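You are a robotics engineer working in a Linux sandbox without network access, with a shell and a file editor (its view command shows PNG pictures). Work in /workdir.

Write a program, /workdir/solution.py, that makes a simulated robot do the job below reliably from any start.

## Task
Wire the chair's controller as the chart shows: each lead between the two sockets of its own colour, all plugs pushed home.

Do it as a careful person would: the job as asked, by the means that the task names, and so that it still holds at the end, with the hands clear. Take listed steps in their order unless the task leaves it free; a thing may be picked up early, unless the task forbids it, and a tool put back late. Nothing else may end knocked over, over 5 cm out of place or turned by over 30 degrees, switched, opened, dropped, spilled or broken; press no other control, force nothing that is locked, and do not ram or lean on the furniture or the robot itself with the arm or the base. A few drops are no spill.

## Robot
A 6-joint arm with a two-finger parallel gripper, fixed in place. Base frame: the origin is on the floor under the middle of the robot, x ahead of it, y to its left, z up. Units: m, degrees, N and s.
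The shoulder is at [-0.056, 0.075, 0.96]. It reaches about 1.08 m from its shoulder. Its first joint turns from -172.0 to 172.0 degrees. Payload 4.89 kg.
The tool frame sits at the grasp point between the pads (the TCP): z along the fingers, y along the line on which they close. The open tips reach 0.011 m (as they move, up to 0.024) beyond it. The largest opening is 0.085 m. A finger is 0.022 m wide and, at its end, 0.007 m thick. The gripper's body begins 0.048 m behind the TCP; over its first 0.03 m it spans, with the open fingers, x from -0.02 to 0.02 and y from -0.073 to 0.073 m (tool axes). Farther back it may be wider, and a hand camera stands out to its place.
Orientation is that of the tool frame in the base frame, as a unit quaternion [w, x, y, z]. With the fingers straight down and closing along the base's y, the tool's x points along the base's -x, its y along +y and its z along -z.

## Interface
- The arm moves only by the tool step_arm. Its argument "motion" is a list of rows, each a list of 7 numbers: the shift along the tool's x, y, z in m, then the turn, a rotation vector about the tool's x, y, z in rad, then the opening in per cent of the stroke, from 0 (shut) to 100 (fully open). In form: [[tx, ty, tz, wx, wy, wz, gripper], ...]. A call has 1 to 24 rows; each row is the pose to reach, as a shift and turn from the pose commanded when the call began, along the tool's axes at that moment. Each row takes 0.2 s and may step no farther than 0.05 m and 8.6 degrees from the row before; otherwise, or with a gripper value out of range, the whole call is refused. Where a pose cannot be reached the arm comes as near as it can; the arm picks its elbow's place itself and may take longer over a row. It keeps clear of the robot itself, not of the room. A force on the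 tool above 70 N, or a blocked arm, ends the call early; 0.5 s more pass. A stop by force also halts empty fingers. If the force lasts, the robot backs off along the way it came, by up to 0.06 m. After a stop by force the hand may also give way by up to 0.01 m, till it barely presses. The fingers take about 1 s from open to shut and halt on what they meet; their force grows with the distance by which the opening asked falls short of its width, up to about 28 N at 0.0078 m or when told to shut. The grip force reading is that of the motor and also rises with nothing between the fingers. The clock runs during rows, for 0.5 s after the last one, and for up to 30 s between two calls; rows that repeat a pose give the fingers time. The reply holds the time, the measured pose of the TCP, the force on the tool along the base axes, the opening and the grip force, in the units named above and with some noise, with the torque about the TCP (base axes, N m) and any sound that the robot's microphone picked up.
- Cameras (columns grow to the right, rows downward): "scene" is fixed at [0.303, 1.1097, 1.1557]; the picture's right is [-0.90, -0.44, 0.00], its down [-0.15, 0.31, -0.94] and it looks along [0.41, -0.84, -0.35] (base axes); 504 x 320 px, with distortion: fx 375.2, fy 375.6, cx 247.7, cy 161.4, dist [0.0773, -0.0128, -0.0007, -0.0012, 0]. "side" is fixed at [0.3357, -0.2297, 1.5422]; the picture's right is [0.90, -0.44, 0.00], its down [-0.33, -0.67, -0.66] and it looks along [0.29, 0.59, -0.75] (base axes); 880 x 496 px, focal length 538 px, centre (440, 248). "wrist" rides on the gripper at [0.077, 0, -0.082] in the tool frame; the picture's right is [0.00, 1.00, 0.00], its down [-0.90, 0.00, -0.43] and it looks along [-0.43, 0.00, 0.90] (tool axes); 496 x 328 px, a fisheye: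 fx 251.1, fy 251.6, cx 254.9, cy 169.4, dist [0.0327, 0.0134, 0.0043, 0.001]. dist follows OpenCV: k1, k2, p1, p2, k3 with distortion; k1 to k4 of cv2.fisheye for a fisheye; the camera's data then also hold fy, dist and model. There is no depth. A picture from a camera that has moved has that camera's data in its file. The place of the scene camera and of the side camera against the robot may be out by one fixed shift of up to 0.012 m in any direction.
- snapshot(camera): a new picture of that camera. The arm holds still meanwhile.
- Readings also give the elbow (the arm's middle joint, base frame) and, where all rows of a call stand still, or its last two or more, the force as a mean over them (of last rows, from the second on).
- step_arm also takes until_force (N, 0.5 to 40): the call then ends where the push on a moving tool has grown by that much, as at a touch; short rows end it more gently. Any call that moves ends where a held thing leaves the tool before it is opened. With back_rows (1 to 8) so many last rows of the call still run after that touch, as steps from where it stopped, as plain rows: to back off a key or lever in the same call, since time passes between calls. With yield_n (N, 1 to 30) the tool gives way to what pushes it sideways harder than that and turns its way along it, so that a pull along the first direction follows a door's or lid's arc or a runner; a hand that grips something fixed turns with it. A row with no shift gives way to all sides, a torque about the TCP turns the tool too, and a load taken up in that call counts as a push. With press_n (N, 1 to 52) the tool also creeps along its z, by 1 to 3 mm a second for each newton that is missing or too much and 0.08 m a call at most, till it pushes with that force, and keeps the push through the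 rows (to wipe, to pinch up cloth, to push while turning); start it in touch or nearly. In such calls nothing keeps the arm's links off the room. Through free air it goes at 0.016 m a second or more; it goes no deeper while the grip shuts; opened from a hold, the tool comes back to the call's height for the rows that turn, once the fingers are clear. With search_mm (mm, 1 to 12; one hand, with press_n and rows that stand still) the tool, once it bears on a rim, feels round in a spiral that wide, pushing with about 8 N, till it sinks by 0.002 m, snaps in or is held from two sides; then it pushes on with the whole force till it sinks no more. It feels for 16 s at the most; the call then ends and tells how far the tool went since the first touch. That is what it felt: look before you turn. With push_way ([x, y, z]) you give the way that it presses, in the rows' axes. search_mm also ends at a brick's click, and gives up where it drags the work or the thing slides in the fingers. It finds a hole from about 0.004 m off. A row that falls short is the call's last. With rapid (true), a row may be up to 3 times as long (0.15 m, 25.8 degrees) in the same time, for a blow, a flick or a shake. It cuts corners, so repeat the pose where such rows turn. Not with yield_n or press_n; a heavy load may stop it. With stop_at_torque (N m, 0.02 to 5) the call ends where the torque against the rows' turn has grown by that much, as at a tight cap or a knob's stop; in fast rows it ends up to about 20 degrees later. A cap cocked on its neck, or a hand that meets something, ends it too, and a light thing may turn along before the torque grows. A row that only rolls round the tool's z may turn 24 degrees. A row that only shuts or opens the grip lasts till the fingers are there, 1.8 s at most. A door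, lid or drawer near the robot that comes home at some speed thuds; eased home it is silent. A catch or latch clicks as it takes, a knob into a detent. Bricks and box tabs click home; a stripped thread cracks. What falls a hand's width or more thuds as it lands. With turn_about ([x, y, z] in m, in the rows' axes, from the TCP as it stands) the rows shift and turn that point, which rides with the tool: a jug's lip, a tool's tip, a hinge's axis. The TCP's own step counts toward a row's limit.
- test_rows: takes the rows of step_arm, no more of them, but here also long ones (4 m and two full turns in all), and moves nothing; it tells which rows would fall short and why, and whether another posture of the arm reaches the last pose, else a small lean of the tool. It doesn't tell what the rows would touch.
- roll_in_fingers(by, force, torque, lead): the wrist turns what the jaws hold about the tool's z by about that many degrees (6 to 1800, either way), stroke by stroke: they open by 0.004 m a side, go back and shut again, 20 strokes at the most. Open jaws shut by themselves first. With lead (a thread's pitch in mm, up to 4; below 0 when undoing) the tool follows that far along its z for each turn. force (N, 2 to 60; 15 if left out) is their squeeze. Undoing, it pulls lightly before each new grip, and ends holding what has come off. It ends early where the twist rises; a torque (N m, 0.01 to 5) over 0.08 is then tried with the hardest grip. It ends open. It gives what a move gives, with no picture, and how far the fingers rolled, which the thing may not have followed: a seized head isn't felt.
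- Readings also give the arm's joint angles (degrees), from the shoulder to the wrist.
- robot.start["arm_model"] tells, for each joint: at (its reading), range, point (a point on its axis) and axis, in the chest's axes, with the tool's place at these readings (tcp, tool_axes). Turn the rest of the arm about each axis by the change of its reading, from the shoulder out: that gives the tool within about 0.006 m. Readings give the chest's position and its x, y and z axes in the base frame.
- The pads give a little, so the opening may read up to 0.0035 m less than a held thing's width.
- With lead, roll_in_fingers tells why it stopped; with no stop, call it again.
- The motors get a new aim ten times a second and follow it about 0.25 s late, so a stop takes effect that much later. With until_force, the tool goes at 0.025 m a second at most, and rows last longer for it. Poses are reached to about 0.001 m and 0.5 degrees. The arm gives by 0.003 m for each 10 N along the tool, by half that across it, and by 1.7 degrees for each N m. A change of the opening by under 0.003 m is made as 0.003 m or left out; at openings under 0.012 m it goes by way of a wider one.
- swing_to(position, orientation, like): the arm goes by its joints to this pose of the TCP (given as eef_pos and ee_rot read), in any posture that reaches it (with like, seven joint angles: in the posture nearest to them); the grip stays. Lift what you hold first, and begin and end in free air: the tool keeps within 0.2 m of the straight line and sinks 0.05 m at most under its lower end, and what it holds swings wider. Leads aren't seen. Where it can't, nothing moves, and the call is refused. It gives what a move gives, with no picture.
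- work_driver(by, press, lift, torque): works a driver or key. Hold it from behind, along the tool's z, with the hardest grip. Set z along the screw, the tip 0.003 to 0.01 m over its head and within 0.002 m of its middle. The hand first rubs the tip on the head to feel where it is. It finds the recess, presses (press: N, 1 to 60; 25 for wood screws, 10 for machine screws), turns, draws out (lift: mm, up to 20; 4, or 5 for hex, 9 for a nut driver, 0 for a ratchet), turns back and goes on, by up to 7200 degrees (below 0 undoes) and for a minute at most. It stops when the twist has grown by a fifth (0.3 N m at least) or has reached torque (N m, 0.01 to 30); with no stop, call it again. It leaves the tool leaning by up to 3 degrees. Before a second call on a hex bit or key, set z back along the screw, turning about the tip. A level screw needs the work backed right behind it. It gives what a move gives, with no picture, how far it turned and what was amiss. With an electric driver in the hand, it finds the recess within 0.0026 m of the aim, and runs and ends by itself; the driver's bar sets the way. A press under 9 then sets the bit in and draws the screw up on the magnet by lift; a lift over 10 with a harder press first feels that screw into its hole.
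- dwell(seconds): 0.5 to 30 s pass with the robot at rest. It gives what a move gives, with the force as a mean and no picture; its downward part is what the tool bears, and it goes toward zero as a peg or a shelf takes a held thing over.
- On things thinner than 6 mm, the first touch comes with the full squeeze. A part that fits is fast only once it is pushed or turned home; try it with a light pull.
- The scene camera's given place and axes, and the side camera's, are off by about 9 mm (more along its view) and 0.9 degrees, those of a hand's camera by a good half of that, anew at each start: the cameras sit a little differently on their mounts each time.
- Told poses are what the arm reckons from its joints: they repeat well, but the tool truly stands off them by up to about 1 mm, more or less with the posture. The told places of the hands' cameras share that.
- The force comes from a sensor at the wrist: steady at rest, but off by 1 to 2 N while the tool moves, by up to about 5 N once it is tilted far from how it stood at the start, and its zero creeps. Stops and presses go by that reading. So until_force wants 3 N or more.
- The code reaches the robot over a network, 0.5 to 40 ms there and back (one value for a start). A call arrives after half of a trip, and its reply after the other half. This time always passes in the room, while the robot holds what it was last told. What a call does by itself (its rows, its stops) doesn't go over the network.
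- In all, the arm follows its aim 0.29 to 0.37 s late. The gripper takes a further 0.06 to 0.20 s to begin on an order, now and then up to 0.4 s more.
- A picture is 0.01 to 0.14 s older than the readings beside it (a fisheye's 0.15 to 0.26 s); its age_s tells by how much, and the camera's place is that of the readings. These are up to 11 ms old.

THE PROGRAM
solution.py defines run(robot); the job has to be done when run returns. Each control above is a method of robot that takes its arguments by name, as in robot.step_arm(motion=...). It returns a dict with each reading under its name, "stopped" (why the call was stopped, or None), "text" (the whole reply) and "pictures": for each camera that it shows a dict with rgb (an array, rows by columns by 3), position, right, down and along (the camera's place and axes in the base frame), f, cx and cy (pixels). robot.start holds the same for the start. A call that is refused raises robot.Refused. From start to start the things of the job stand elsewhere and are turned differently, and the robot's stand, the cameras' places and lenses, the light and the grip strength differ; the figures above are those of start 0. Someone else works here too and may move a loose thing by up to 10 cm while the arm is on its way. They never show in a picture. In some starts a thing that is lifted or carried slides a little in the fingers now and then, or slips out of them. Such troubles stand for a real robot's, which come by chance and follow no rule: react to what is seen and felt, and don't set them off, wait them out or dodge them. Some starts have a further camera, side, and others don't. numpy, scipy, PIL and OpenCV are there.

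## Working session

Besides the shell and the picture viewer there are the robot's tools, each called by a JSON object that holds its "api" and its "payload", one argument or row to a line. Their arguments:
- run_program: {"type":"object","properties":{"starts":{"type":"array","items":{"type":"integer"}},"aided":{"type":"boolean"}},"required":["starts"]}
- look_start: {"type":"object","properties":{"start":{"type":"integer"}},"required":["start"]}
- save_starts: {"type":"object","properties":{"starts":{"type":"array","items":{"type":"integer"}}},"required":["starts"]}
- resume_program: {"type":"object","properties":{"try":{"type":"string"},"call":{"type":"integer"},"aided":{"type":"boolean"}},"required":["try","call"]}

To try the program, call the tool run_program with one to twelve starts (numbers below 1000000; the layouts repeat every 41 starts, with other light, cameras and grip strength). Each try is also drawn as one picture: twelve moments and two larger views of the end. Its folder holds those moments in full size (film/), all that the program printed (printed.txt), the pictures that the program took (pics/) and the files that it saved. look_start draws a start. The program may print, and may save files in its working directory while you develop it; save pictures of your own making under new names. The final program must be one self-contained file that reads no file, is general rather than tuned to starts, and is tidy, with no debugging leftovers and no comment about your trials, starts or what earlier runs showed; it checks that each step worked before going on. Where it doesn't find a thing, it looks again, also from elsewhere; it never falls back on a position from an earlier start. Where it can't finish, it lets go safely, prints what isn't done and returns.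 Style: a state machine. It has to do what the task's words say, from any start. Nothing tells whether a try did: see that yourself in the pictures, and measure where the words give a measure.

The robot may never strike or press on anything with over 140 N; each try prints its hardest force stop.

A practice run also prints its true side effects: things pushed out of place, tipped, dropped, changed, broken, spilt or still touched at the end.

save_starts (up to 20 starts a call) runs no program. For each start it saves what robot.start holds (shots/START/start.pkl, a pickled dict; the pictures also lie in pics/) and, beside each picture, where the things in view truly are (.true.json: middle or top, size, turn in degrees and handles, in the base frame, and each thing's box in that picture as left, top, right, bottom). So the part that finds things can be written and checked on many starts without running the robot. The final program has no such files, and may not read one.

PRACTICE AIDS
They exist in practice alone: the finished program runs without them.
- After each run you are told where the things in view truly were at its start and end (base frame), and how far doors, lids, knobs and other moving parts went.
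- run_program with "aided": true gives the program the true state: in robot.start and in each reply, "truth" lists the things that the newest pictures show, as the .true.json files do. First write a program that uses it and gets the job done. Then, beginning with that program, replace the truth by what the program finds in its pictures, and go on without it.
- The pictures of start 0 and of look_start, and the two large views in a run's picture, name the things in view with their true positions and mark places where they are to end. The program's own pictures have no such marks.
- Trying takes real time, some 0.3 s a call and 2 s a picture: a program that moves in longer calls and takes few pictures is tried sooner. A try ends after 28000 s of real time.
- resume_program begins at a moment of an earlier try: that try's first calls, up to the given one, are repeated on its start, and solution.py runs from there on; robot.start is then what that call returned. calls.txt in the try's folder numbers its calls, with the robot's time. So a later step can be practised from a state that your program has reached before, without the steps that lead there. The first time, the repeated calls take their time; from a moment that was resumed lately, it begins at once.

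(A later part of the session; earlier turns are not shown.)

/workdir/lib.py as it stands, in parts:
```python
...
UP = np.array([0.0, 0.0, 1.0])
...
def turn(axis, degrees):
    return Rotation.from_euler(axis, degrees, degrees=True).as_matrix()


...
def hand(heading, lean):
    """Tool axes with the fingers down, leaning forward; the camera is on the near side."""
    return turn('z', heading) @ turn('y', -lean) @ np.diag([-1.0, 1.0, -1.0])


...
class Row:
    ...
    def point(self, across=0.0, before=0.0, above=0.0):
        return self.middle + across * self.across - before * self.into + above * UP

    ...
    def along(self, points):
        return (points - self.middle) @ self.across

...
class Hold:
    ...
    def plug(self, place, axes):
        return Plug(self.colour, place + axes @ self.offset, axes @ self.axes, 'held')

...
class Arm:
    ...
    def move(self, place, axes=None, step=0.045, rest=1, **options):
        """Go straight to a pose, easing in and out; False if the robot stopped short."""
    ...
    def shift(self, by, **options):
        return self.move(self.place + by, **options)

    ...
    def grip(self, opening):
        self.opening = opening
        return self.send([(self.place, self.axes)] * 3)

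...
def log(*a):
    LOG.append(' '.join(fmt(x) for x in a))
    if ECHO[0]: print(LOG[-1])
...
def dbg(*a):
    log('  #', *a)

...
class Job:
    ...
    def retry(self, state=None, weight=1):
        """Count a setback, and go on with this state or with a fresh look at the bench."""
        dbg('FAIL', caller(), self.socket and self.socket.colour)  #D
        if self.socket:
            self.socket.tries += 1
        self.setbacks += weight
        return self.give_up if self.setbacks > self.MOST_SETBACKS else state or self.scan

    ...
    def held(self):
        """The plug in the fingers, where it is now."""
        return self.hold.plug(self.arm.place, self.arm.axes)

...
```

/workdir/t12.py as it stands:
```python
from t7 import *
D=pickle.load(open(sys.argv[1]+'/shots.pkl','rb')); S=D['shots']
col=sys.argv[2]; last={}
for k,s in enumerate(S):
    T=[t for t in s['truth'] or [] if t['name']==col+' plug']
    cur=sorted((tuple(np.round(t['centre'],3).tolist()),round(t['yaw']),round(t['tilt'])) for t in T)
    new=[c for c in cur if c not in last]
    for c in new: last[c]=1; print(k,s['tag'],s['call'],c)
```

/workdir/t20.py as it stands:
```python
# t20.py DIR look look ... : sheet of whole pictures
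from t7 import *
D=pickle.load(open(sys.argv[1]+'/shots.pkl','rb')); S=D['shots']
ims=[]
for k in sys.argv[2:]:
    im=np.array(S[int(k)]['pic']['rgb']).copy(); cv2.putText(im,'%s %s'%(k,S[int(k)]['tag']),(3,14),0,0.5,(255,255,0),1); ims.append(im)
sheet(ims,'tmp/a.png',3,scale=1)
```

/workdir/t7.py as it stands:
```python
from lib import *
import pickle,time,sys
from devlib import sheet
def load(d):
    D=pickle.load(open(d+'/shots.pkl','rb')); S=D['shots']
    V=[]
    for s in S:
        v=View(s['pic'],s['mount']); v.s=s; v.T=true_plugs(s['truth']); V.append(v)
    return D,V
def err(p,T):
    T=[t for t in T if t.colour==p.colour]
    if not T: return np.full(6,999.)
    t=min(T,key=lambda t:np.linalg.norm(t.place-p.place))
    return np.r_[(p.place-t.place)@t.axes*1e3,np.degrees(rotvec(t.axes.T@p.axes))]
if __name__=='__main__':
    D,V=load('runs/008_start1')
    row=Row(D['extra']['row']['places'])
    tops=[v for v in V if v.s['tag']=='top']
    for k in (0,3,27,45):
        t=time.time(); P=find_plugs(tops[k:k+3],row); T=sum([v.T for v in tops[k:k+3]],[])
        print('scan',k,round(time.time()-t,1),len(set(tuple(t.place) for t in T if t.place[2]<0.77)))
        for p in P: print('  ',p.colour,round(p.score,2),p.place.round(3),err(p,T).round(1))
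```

View /workdir/tmp/a.png

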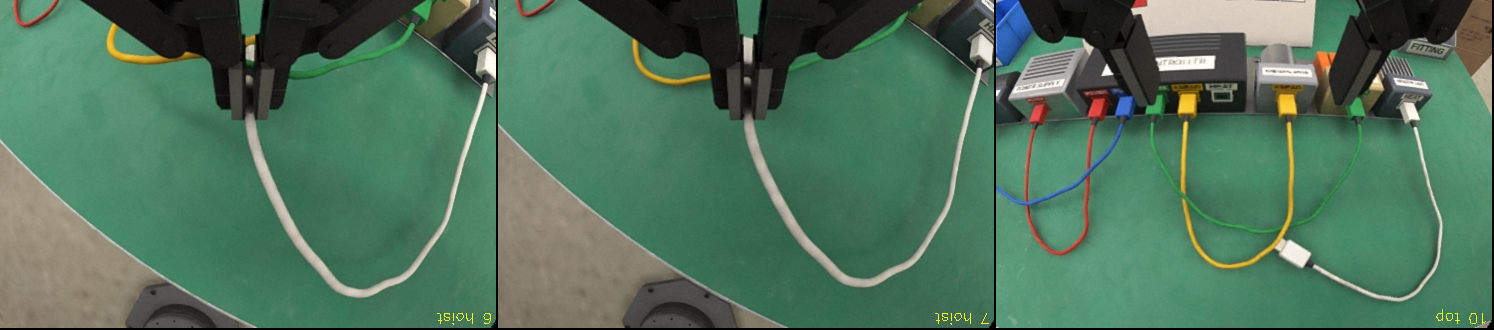

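{"api": "resume_program", "payload": {
  "try": "014_start18",
  "call": 281,
  "aided": true
}}

```text
start 18: the program ran to its end; ended at 693 s after 194 calls; force stops 0; side effects: none; picture: runs/017_start18/film.png
truly, at the start (base frame, m): red lead middle [0.595, 0.319, 0.743]; red plug middle [0.709, 0.247, 0.747], turned -98.0 degrees; red plug middle [0.723, 0.35, 0.747], turned -98.0 degrees; blue lead middle [0.637, 0.592, 0.743]; blue plug middle [0.738, 0.507, 0.747], turned -107.0 degrees; blue plug middle [0.769, 0.606, 0.747], turned -107.0 degrees; yellow lead middle [0.582, 0.229, 0.745]; yellow plug middle [0.687, 0.304, 0.747], turned -83.0 degrees; yellow plug middle [0.717, 0.196, 0.747], turned -80.0 degrees; green lead middle [0.569, 0.092, 0.746]; green plug middle [0.618, 0.225, 0.747], turned -38.0 degrees; green plug middle [0.673, 0.146, 0.748], turned -32.0 degrees; white lead middle [0.573, 0.049, 0.743]; white plug middle [0.705, 0.068, 0.747], turned -104.0 degrees; white plug middle [0.677, -0.031, 0.747], turned -105.0 degrees
truly, at the end (base frame, m): red lead middle [0.68, 0.387, 0.761]; red plug middle [0.8, 0.335, 0.782], turned -90.0 degrees; red plug middle [0.8, 0.446, 0.782], turned -90.0 degrees; blue lead middle [0.704, 0.439, 0.77]; blue plug middle [0.8, 0.292, 0.782], turned -90.0 degrees; blue plug middle [0.8, 0.586, 0.782], turned -90.0 degrees; yellow lead middle [0.692, 0.116, 0.761]; yellow plug middle [0.8, 0.208, 0.782], turned -90.0 degrees; yellow plug middle [0.8, 0.085, 0.782], turned -90.0 degrees; green lead middle [0.697, 0.127, 0.763]; green plug middle [0.8, 0.251, 0.782], turned -90.0 degrees; green plug middle [0.8, -0.008, 0.782], turned -90.0 degrees; white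 lead middle [0.699, 0.032, 0.761]; white plug middle [0.8, 0.166, 0.782], turned -89.0 degrees; white plug middle [0.8, -0.1, 0.782], turned -90.0 degrees; limit switch middle [1.093, 0.709, 0.753], turned -92.0 degrees
All leads are wired.
6 692
```

```bash
cd /workdir && grep -v '^    mv\|top call\|# option\|STATE scan\|STATE choose' runs/017_start18/log.txt | sed 's/stopped in row.*/STOP/' | cut -c1-170 | head -70
```

```text
STATE survey 423.6
  # found 1 of 1 [('green', 0.43)]
  # chosen green ('[0.7034 0.105  0.7468]', 93) to [0.8098 0.2516 0.7823]
STATE approach 432.5
    look 4 hover call 12
  # hover None
  # FAIL hover green
  # found 1 of 1 [('green', 0.46)]
  # chosen green ('[0.7031 0.1046 0.7468]', 95) to [0.8098 0.2516 0.7823]
STATE approach 448.5
    look 9 hover call 24
  # hover None
  # FAIL hover green
  # found 1 of 1 [('green', 0.45)]
  # chosen green ('[0.7029 0.1043 0.7468]', 94) to [0.8098 0.2516 0.7823]
STATE approach 464.2
    look 14 hover call 36
  # hover None
STATE follow_cord 469.4
  # end of cord [0.7076 0.0998 0.7619] [ 0.4544  0.668  -0.5893] err [5.9 2.6 9.3][-63.   -0.6  85. ]
STATE hoist 500.1
  # pull 1.2853 {'k': 20, 'lean': 10, 'back': 0, 'z': 0.086, 'cords': 0.0, 'between': 0.0}
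  # way out [-0.0102 -0.0593  0.      0.    ]
  # short [ 0.2285 -0.1183 -0.2006]
    look 28 cord call 68
    look 29 hoist call 71
    look 30 hoist call 73
    look 31 hoist call 76
  # FAIL hoist green
  # found 1 of 1 []
  # chosen green ('[0.7247 0.0508 0.7467]', -2) to [0.8098 0.2516 0.7823]
STATE approach 547.
    look 36 hover call 90
  # hover (0.56, '[0.7362 0.0477 0.7468]', 'err [16.   1.7 -3.4][ -0.1 -16.4   5.2]')
  # FAIL hover green
  # found 1 of 1 []
  # chosen green ('[0.7254 0.0509 0.7468]', -4) to [0.8098 0.2516 0.7823]
STATE approach 561.1
    look 41 hover call 102
  # hover (0.93, '[0.7225 0.0476 0.755 ]', 'err [0.5 1.6 0.1][7.7 0.2 2.3]')
  # grasp (np.float64(4.8), {'along': -0.005, 'lean': 20, 'yaw': 0, 'roll': 0, 'low': 1.15, 'high': 0.69})
STATE pull_out 566.2
STATE hoist 566.2
  # pull 0.4256 {'k': 4, 'lean': 10, 'back': 0, 'z': 0.025, 'cords': 0.01, 'between': 0.0}
  # way out [-0.0398 -0.0303  0.      0.    ]
  # short [ 0.8004  0.1487 -0.0345]
    look 42 cord call 107
    look 43 hoist call 110
    look 44 hoist call 112
    look 45 hoist call 115
  # FAIL hoist green
  # found 1 of 1 []
  # chosen green ('[0.6857 0.017  0.7469]', -24) to [0.8098 0.2516 0.7823]
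STATE approach 598.4
    look 50 hover call 129
  # hover (0.95, '[0.6826 0.0131 0.7613]', 'err [0.1 1.3 0.2][10.8  0.1 -4.8]')
  # grasp (np.float64(4.8), {'along': -0.005, 'lean': 20, 'yaw': 0, 'roll': 0, 'low': 0.68, 'high': 3.23})
STATE pull_out 603.3
STATE hoist 603.3
  # pull 0.0507 {'k': 11, 'lean': 10, 'back': 0, 'z': 0.002, 'cords': 0.0, 'between': 0.0}
  # way out [-0.0541  0.0097  0.      0.    ]
  # short [-0.7811 -0.9894  0.535 ]
    look 51 cord call 134
    look 52 hoist call 137
    look 53 hoist call 139
    look 54 hoist call 142
  # FAIL hoist green
  # found 1 of 1 []
  # chosen green ('[0.64   0.0496 0.7468]', -13) to [0.8098 0.2516 0.7823]
STATE approach 635.9
```

```bash
cd /workdir && python3 t20.py runs/017_start18 31 34 41 48 50 57
```

```text
(no output)
```

View /workdir/tmp/a.png

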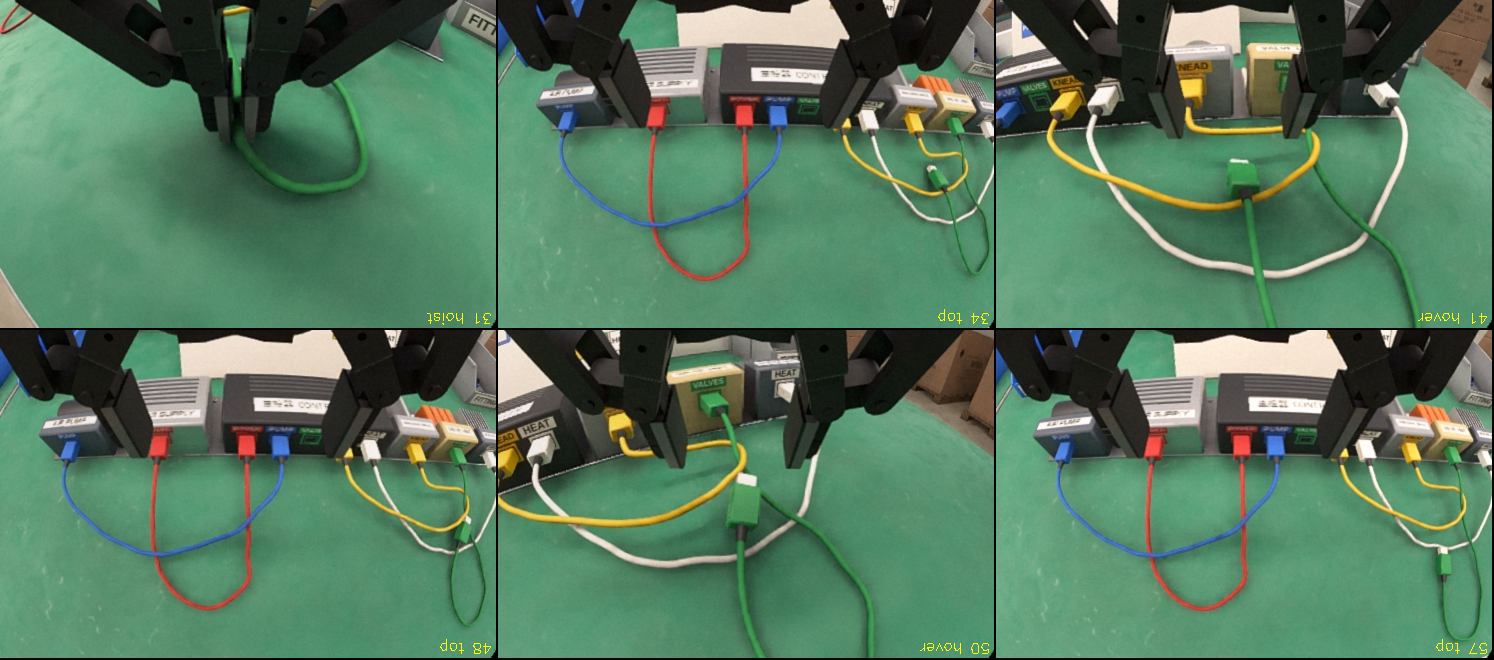

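```bash
cd /workdir && cat > stress.py <<'EOF'

class Messy(Job):
    drops = [(80, 20), (0, 150), (-85, -100), (80, -10)]
    def carry(self):
        if not self.drops or self.socket.tries:
            return super().carry()
        arm = self.arm
        roll, yaw = self.drops[0]; self.drops = self.drops[1:]
        here = self.held.place
        there = self.row.point(self.row.along(here), 0.15, 0.085 if roll else 0.03)
        arm.shift(0.10 * UP)
        R = turn('z', yaw) @ turn('x', roll) @ hand(0, 0 if abs(yaw) > 60 else 20)
        arm.move(there + 0.03 * UP, R, until_force=9); arm.move(there, R, until_force=8)
        arm.grip(0.05)
        if roll:
            arm.shift(-0.05 * R[:, 2] + 0.01 * UP)
        arm.shift(0.06 * UP); arm.move(arm.place, hand(0, 10))
        dbg('DROPPED', self.plug.colour, roll, yaw)
        return self.retry()
Job = Messy
EOF
cat lib.py stress.py > solution.py
cat > rep.sh <<'EOF'
#!/bin/bash
# summary of a batch: setbacks in order
for d in runs/$1_start*; do
 echo "== ${d#runs/} $(tail -1 $d/printed.txt | cut -c1-80) | $(grep -m1 -o 'misfit [0-9.]*' $d/log.txt) | gap $(grep -o "'gap', [-0-9.]*" $d/log.txt | cut -d' ' -f2 | sort -n | sed -n '1p;$p' | tr '\n' ' ')"
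 grep -n 'FAIL\|Traceback\|Error\|REFUSED\|search gap\|withdrawn\|seat.*None\|DROPPED\|STATE follow_cord' $d/log.txt | sed 's/ *# //; s/FAIL //; s/\.[0-9][0-9]* *.*//; s/STATE //' | tr '\n' ';' | cut -c1-900; echo
done
EOF
```

```text
(no output)
```

{"api": "run_program", "payload": {
  "starts": [56,57,58,59],
  "aided": true
}}

```text
start 56: the program ran to its end; ended at 835 s after 557 calls; force stops 0; side effects: none; picture: runs/018_start56/film.png
truly, at the start (base frame, m): red lead middle [0.536, 0.362, 0.743]; red plug middle [0.653, 0.299, 0.747], turned -95.0 degrees; red plug middle [0.662, 0.403, 0.747], turned -95.0 degrees; blue lead middle [0.573, 0.512, 0.743]; blue plug middle [0.687, 0.446, 0.747], turned -97.0 degrees; blue plug middle [0.7, 0.549, 0.747], turned -97.0 degrees; yellow lead middle [0.609, 0.192, 0.745]; yellow plug middle [0.713, 0.277, 0.747], turned -66.0 degrees; yellow plug middle [0.736, 0.187, 0.747], turned -73.0 degrees; green lead middle [0.632, 0.092, 0.743]; green plug middle [0.762, 0.089, 0.747], turned -115.0 degrees; green plug middle [0.723, -0.006, 0.747], turned -112.0 degrees; white lead middle [0.515, 0.003, 0.743]; white plug middle [0.638, 0.054, 0.747], turned -88.0 degrees; white plug middle [0.635, -0.051, 0.747], turned -92.0 degrees
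truly, at the end (base frame, m): red lead middle [0.68, 0.338, 0.761]; red plug middle [0.8, 0.284, 0.782], turned -90.0 degrees; red plug middle [0.8, 0.395, 0.782], turned -90.0 degrees; blue lead middle [0.704, 0.389, 0.771]; blue plug middle [0.8, 0.242, 0.782], turned -91.0 degrees; blue plug middle [0.8, 0.535, 0.782], turned -90.0 degrees; yellow lead middle [0.73, 0.086, 0.759]; yellow plug middle [0.8, 0.158, 0.782], turned -90.0 degrees; yellow plug middle [0.8, 0.035, 0.782], turned -90.0 degrees; green lead middle [0.697, 0.072, 0.761]; green plug middle [0.8, 0.2, 0.782], turned -90.0 degrees; green plug middle [0.8, -0.058, 0.782], turned -90.0 degrees; white lead middle [0.717, -0.028, 0.763]; white plug middle [0.8, 0.116, 0.782], turned -89.0 degrees; white plug middle [0.8, -0.15, 0.782], turned -92.0 degrees; limit switch middle [1.093, 0.658, 0.753], turned -92.0 degrees
All leads are wired.
8 835

start 57: the program ran to its end; ended at 801 s after 523 calls; force stops 0; side effects: none; picture: runs/018_start57/film.png
truly, at the start (base frame, m): red lead middle [0.526, 0.43, 0.743]; red plug middle [0.628, 0.345, 0.747], turned -107.0 degrees; red plug middle [0.658, 0.445, 0.747], turned -107.0 degrees; blue lead middle [0.535, 0.611, 0.743]; blue plug middle [0.665, 0.588, 0.747], turned -77.0 degrees; blue plug middle [0.641, 0.69, 0.747], turned -77.0 degrees; yellow lead middle [0.537, 0.187, 0.743]; yellow plug middle [0.622, 0.192, 0.747], turned -79.0 degrees; yellow plug middle [0.643, 0.09, 0.747], turned -79.0 degrees; green lead middle [0.432, 0.059, 0.743]; green plug middle [0.515, 0.163, 0.747], turned -62.0 degrees; green plug middle [0.564, 0.072, 0.747], turned -62.0 degrees; white lead middle [0.504, -0.047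, 0.743]; white plug middle [0.624, 0.009, 0.747], turned -88.0 degrees; white plug middle [0.628, -0.095, 0.747], turned -88.0 degrees
truly, at the end (base frame, m): red lead middle [0.582, 0.401, 0.76]; red plug middle [0.7, 0.334, 0.782], turned -90.0 degrees; red plug middle [0.7, 0.445, 0.782], turned -90.0 degrees; blue lead middle [0.604, 0.439, 0.769]; blue plug middle [0.7, 0.292, 0.782], turned -90.0 degrees; blue plug middle [0.7, 0.586, 0.782], turned -90.0 degrees; yellow lead middle [0.612, 0.203, 0.763]; yellow plug middle [0.7, 0.208, 0.782], turned -90.0 degrees; yellow plug middle [0.7, 0.085, 0.782], turned -90.0 degrees; green lead middle [0.596, 0.122, 0.762]; green plug middle [0.7, 0.25, 0.782], turned -90.0 degrees; green plug middle [0.7, -0.008, 0.782], turned -90.0 degrees; white lead middle [0.599, 0.034, 0.761]; white plug middle [0.7, 0.166, 0.782], turned -90.0 degrees; white plug middle [0.7, -0.1, 0.782], turned -90.0 degrees; limit switch middle [0.906, 0.752, 0.753], turned -90.0 degrees
All leads are wired.
7 801

start 58: the program ran to its end; ended at 953 s after 615 calls; force stops 0; side effects: none; picture: runs/018_start58/film.png
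truly, at the start (base frame, m): red lead middle [0.611, 0.427, 0.744]; red plug middle [0.738, 0.383, 0.747], turned -88.0 degrees; red plug middle [0.728, 0.487, 0.747], turned -88.0 degrees; blue lead middle [0.585, 0.663, 0.743]; blue plug middle [0.668, 0.559, 0.747], turned -118.0 degrees; blue plug middle [0.717, 0.651, 0.747], turned -118.0 degrees; yellow lead middle [0.613, 0.406, 0.743]; yellow plug middle [0.748, 0.434, 0.747], turned -102.0 degrees; yellow plug middle [0.717, 0.334, 0.747], turned -99.0 degrees; green lead middle [0.537, 0.137, 0.743]; green plug middle [0.634, 0.228, 0.747], turned -70.0 degrees; green plug middle [0.669, 0.13, 0.747], turned -72.0 degrees; white lead middle [0.622, 0.04, 0.743]; white plug middle [0.753, 0.062, 0.747], turned -104.0 degrees; white plug middle [0.728, -0.039, 0.747], turned -104.0 degrees
truly, at the end (base frame, m): red lead middle [0.68, 0.392, 0.761]; red plug middle [0.8, 0.334, 0.782], turned -90.0 degrees; red plug middle [0.8, 0.446, 0.782], turned -90.0 degrees; blue lead middle [0.704, 0.439, 0.771]; blue plug middle [0.8, 0.293, 0.782], turned -90.0 degrees; blue plug middle [0.8, 0.586, 0.782], turned -90.0 degrees; yellow lead middle [0.681, 0.15, 0.762]; yellow plug middle [0.8, 0.209, 0.782], turned -90.0 degrees; yellow plug middle [0.8, 0.085, 0.782], turned -90.0 degrees; green lead middle [0.697, 0.119, 0.762]; green plug middle [0.8, 0.25, 0.782], turned -90.0 degrees; green plug middle [0.8, -0.008, 0.782], turned -90.0 degrees; white lead middle [0.711, 0.032, 0.786]; white plug middle [0.8, 0.166, 0.782], turned 90.0 degrees; white plug middle [0.8, -0.1, 0.782], turned 89.0 degrees; wiring chart middle [1.064, 0.344, 0.873], turned -96.0 degrees
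All leads are wired.
10 953

start 59: the program ran to its end; ended at 1766 s after 1226 calls; force stops 0; side effects: none; picture: runs/018_start59/film.png
truly, at the start (base frame, m): red lead middle [0.595, 0.319, 0.743]; red plug middle [0.709, 0.247, 0.747], turned -98.0 degrees; red plug middle [0.723, 0.35, 0.747], turned -98.0 degrees; blue lead middle [0.637, 0.592, 0.743]; blue plug middle [0.738, 0.507, 0.747], turned -107.0 degrees; blue plug middle [0.769, 0.606, 0.747], turned -107.0 degrees; yellow lead middle [0.582, 0.229, 0.745]; yellow plug middle [0.687, 0.304, 0.747], turned -83.0 degrees; yellow plug middle [0.717, 0.196, 0.747], turned -80.0 degrees; green lead middle [0.569, 0.092, 0.746]; green plug middle [0.618, 0.225, 0.747], turned -38.0 degrees; green plug middle [0.673, 0.146, 0.748], turned -32.0 degrees; white lead middle [0.573, 0.049, 0.743]; white plug middle [0.705, 0.068, 0.747], turned -104.0 degrees; white plug middle [0.677, -0.031, 0.747], turned -105.0 degrees
truly, at the end (base frame, m): red lead middle [0.684, 0.362, 0.767]; red plug middle [0.631, 0.292, 0.747], turned -92.0 degrees; red plug middle [0.8, 0.445, 0.782], turned -89.0 degrees; blue lead middle [0.704, 0.439, 0.766]; blue plug middle [0.8, 0.293, 0.782], turned -91.0 degrees; blue plug middle [0.8, 0.585, 0.782], turned -90.0 degrees; yellow lead middle [0.693, 0.106, 0.762]; yellow plug middle [0.798, 0.205, 0.782], turned -78.0 degrees; yellow plug middle [0.8, 0.085, 0.782], turned -89.0 degrees; green lead middle [0.696, 0.123, 0.762]; green plug middle [0.8, 0.25, 0.782], turned -90.0 degrees; green plug middle [0.8, -0.007, 0.782], turned -91.0 degrees; white lead middle [0.699, 0.033, 0.76]; white plug middle [0.8, 0.166, 0.782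], turned -89.0 degrees; white plug middle [0.8, -0.1, 0.782], turned -91.0 degrees; wiring chart middle [1.076, 0.24, 0.873], turned -89.0 degrees
Not done: no plug is surely home in these sockets: yellow, red
```

```bash
cd /workdir && ./rep.sh 018
```

```text
== 018_start56 8 835 | misfit 0.0942 | gap -1.5 0.7 
69:DROPPED white 80 20;70:carry white;113:DROPPED yellow 0 150;114:carry yellow;158:DROPPED green -85 -100;159:carry green;263:DROPPED white 80 -10;264:carry white;312:hoist white;435:withdrawn 17;445:search gap 5;628:inspect red;793:hoist green;887:hoist green;

== 018_start57 7 801 | misfit 0.0701 | gap -0.3 0.5 
69:DROPPED red 80 20;70:carry red;113:DROPPED red 0 150;114:carry red;158:DROPPED green -85 -100;159:carry green;203:DROPPED green 80 -10;204:carry green;536:hoist red;738:hoist green;830:hoist green;

== 018_start58 10 953 | misfit 0.156 | gap -0.8 1.2 
69:DROPPED white 80 20;70:carry white;113:DROPPED white 0 150;114:carry white;217:roll_over white;263:roll_over white;307:DROPPED green -85 -100;308:carry green;356:hoist white;463:DROPPED green 80 -10;464:carry green;740:withdrawn 16;780:hover red;802:hover red;824:follow_cord 718;872:hoist red;919:withdrawn 17;

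== 018_start59 Not done: no plug is surely home in these sockets: yellow, red | misfit 0.1281 | gap -0.7 2.4 
69:DROPPED red 80 20;70:carry red;170:DROPPED red 0 150;171:carry red;219:hoist red;265:roll_over red;309:DROPPED white -85 -100;310:carry white;353:DROPPED white 80 -10;354:carry white;505:take red;609:withdrawn 16;671:hoist red;680:seat green None;692:seat green None;695:seat blue None;698:seat red None;704:seat blue None;844:take red;866:hover red;913:withdrawn 17;952:hover green;973:hover green;994:follow_cord 814;1042:hoist green;1137:hoist red;1167:take red;1197:take red;1238:hoist red;1268:take red;1298:take red;1339:hoist red;1369:take red;1399:take red;1440:hoist red;1470:take red;1500:take red;1541:hoist red;1571:take red;1601:take red;1642:hoist red;1672:take red;1702:take red;1743:hoist red;1773:take red;1803:take red;1844:hoist red;1882:roll_over red;1920:roll_over red;1961:hoist red;2002:hoist red;2021:check_all yellow;2026:inspect yellow;
```

```bash
cd /workdir && sed -n '1155,1168p;1186,1240p' runs/018_start59/log.txt | sed 's/stopped in row.*/STOP/' | grep -v 'top call\|w 0.08' | cut -c1-175; python3 t12.py runs/018_start59 red | tail -22 | cut -c1-100 | paste - - 
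```

```text
    look 205 hover call 663
  # hover (0.81, '[0.613  0.2712 0.7512]', 'err [ 1.  -0.3 -0.8][ 6.1 -0.2  0.3]')
  # grasp (np.float64(0.0), {'along': -0.005, 'lean': 20, 'yaw': 0, 'roll': 0, 'low': 0.0, 'high': 0.0})
STATE take 988.
    mv 664 t 989.6 [0.6013, 0.2646, 0.8261] err [-0.2 -0.7  0.1] [ 0.2 -0.   0.2] F [ 0.2 -0.8  0.2] w 0.0284  
    mv 665 t 991. [0.602, 0.2663, 0.8264] err [0.5 1.  0.4] [-0.1 -0.2  0.2] F [ 0.6 -0.9  0.3] w 0.0284  
    mv 666 t 994. [0.6009, 0.2658, 0.7706] err [-0.6  0.5 -0.4] [ 0.   0.4 -0.3] F [ 0.6 -0.6  0.1] w 0.0284 {'until_force': 5} 
  # short [-0.5622  0.5341 -0.4014]
    mv 667 t 995.6 [0.6015, 0.2645, 0.7709] err [ 0.6 -1.3  0.3] [0. 0. 0.] F [ 0.4 -0.6  0.7] w 0.0244  
    look 206 badgrip call 668
    mv 669 t 997.1 [0.6015, 0.2645, 0.7709] err [0. 0. 0.] [0. 0. 0.] F [ 0.4 -0.6  0.6] w 0.03  
    mv 670 t 998.7 [0.6006, 0.2651, 0.8206] err [-0.9  0.6 -0.3] [ 0.   0.  -0.1] F [ 0.8 -0.6 -0.4] w 0.03  
  # FAIL take red
STATE scan 998.7
  # hover (0.74, '[0.6168 0.2733 0.7475]', 'err [ 4.9  1.4 -4.4][-0.2 -1.7  1.7]')
  # grasp (np.float64(0.0), {'along': -0.005, 'lean': 20, 'yaw': 0, 'roll': 0, 'low': 0.0, 'high': 0.0})
STATE take 1013.1
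    mv 683 t 1014.6 [0.6052, 0.2671, 0.8234] err [ 0.2 -0.3 -0.3] [ 0.1 -0.2  0. ] F [ 0.4 -0.9  0.4] w 0.028  
    mv 684 t 1016. [0.6049, 0.2678, 0.8225] err [-0.1  0.4  0.2] [-0.   0.3  0. ] F [ 0.5 -1.1  0.2] w 0.028  
    mv 685 t 1019. [0.6048, 0.2675, 0.7675] err [-0.2  0.1  0.2] [ 0.1 -0.1  0. ] F [ 0.7 -0.6  0.5] w 0.028 {'until_force': 5} 
  # short [-0.2046  0.147   0.2383]
    mv 686 t 1020.7 [0.6047, 0.2675, 0.7676] err [-0.1  0.   0.1] [0. 0. 0.] F [ 0.7 -0.8  1. ] w 0.0244  
    look 212 badgrip call 687
    mv 688 t 1022.1 [0.6047, 0.2675, 0.7676] err [0. 0. 0.] [0. 0. 0.] F [ 0.7 -0.8  0.7] w 0.03  
    mv 689 t 1023.7 [0.6047, 0.2675, 0.8177] err [0.  0.  0.1] [0. 0. 0.] F [ 0.5 -0.7  0. ] w 0.03  
  # FAIL take red
STATE scan 1023.7
  # found 1 of 1 []
STATE choose 1033.5
  # option red [0.6133 0.272  0.7474] 26 4.3 {'along': -0.005, 'lean': 20, 'yaw': 0, 'roll': 0, 'low': 0.1, 'high': 0.0} err [ 1.3  1.6 -4.6][ 0.  -1.6 -0.5]
  # chosen red ('[0.6133 0.272  0.7474]', 26) to [0.8097 0.3341 0.7825]
STATE approach 1033.5
    mv 699 t 1036.3 [0.5902, 0.2616, 0.8662] err [-0.5  0.5 -0.8] [-0.3  0.2  0. ] F [ 0.5 -0.7  0.1] w 0.0504  
    mv 700 t 1037.5 [0.591, 0.2615, 0.834] err [0.3 0.4 0.8] [-0.1 -0.4 -0. ] F [ 0.7 -1.2  0.2] w 0.0504  
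    look 217 hover call 701
  # hover (0.76, '[0.6132 0.2697 0.7528]', 'err [ 0.1 -0.4  0.8][-0.9 -0.8  0.7]')
  # grasp (np.float64(0.0), {'along': -0.005, 'lean': 20, 'yaw': 0, 'roll': 0, 'low': 0.0, 'high': 0.0})
STATE pull_out 1037.5
STATE hoist 1037.5
  # pull 0.2753 {'k': 7, 'lean': 10, 'back': 0, 'z': 0.002, 'cords': 0.0, 'between': 0.0}
  # way out [-0.0155  0.0746  0.      0.    ]
    mv 702 t 1043. [0.5576, 0.264, 0.8285] err [ 0.3 -0.6 -0.5] [ 0.4 -0.   0.1] F [ 0.4  0.1 -0.2] w 0.0164  
    mv 703 t 1044.5 [0.5576, 0.2652, 0.8207] err [0.3 0.6 0.1] [-0.2  0.3  0.1] F [ 0.2 -0.   0.3] w 0.0164  
    mv 704 t 1047.5 [0.5576, 0.2644, 0.7659] err [ 0.3 -0.2  0.3] [ 0.  -0.1 -0.4] F [-0.2  0.   1.9] w 0.0164 {'until_force': 5} 
  # short [ 0.2584 -0.1928  0.2742]
    mv 705 t 1049.3 [0.5575, 0.2644, 0.766] err [-0.1  0.   0.1] [-0.1  0.1  0.1] F [ 0.1 -0.1  0.5] w 0.0043  
    look 218 cord call 706
    mv 707 t 1051.4 [0.5585, 0.2712, 0.8006] err [ 0.1  0.2 -0.3] [ 0.1 -0.1  0. ] F [ 0.7 -0.4 -0.9] w 0.0043 {'until_force': 4.5} 
    mv 708 t 1053.4 [0.5595, 0.277, 0.8358] err [ 0.3 -0.6  0. ] [0.2 0.1 0. ] F [ 0.9  0.  -1.7] w 0.0043 {'until_force': 4.5} 
    look 219 hoist call 709
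    mv 710 t 1055.3 [0.5527, 0.3076, 0.8357] err [-0.3  0.2 -0.1] [0.2 0.1 0. ] F [ 0.9 -0.5 -1.3] w 0.0043 {'until_force': 4.5} 
    look 220 hoist call 711
    mv 712 t 1057.5 [0.5469, 0.3228, 0.8014] err [-0.4 -0.6  0. ] [-0.2 -0.2  0.1] F [ 0.5  0.  -0.7] w 0.0043 {'until_force': 4.5} 
    mv 713 t 1059.7 [0.5418, 0.3396, 0.7672] err [-0.   0.4  0.2] [ 0.1 -0.1 -0.1] F [ 0.5 -0.2  0.2] w 0.0043 {'until_force': 4.5} 
    look 221 hoist call 714
    mv 715 t 1061.3 [0.5419, 0.3396, 0.7673] err [0.1 0.  0.1] [0. 0. 0.] F [ 0.3 -0.1  0.3] w 0.0164  
    mv 716 t 1062.9 [0.542, 0.3394, 0.8165] err [ 0.1 -0.2 -0.8] [-0.1  0.3 -0.1] F [-0.1  0.1 -0.7] w 0.0164  
  # FAIL hoist red
STATE scan 1062.9
327 top 1044 ((0.577, 0.528, 0.752), -148, 90)	332 badgrip 1058 ((0.578, 0.528, 0.752), -147, 90)
344 cord 1096 ((0.572, 0.526, 0.752), -154, 90)	345 hoist 1099 ((0.575, 0.551, 0.785), 175, 47)
346 hoist 1101 ((0.591, 0.576, 0.787), -173, 50)	347 hoist 1104 ((0.605, 0.589, 0.752), -129, 88)
348 top 1109 ((0.598, 0.579, 0.752), -139, 90)	353 roll 1128 ((0.601, 0.581, 0.766), 41, 90)
354 top 1135 ((0.599, 0.588, 0.75), -177, 90)	359 roll 1154 ((0.598, 0.586, 0.77), 63, 91)
360 top 1161 ((0.595, 0.577, 0.759), 142, 112)	360 top 1161 ((0.8, 0.446, 0.782), -91, 90)
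365 cord 1175 ((0.6, 0.576, 0.759), 144, 113)	366 hoist 1178 ((0.593, 0.567, 0.799), 175, 75)
367 hoist 1180 ((0.583, 0.555, 0.798), 175, 75)	368 hoist 1183 ((0.577, 0.545, 0.758), 148, 111)
369 top 1188 ((0.586, 0.541, 0.755), 145, 109)	374 cord 1202 ((0.582, 0.541, 0.758), 140, 112)
375 hoist 1205 ((0.557, 0.467, 0.758), 163, 45)	376 hoist 1207 ((0.551, 0.453, 0.758), 157, 45)
377 seat 1215 ((0.631, 0.292, 0.747), -92, 90)	377 seat 1215 ((0.8, 0.445, 0.782), -89, 90)
```

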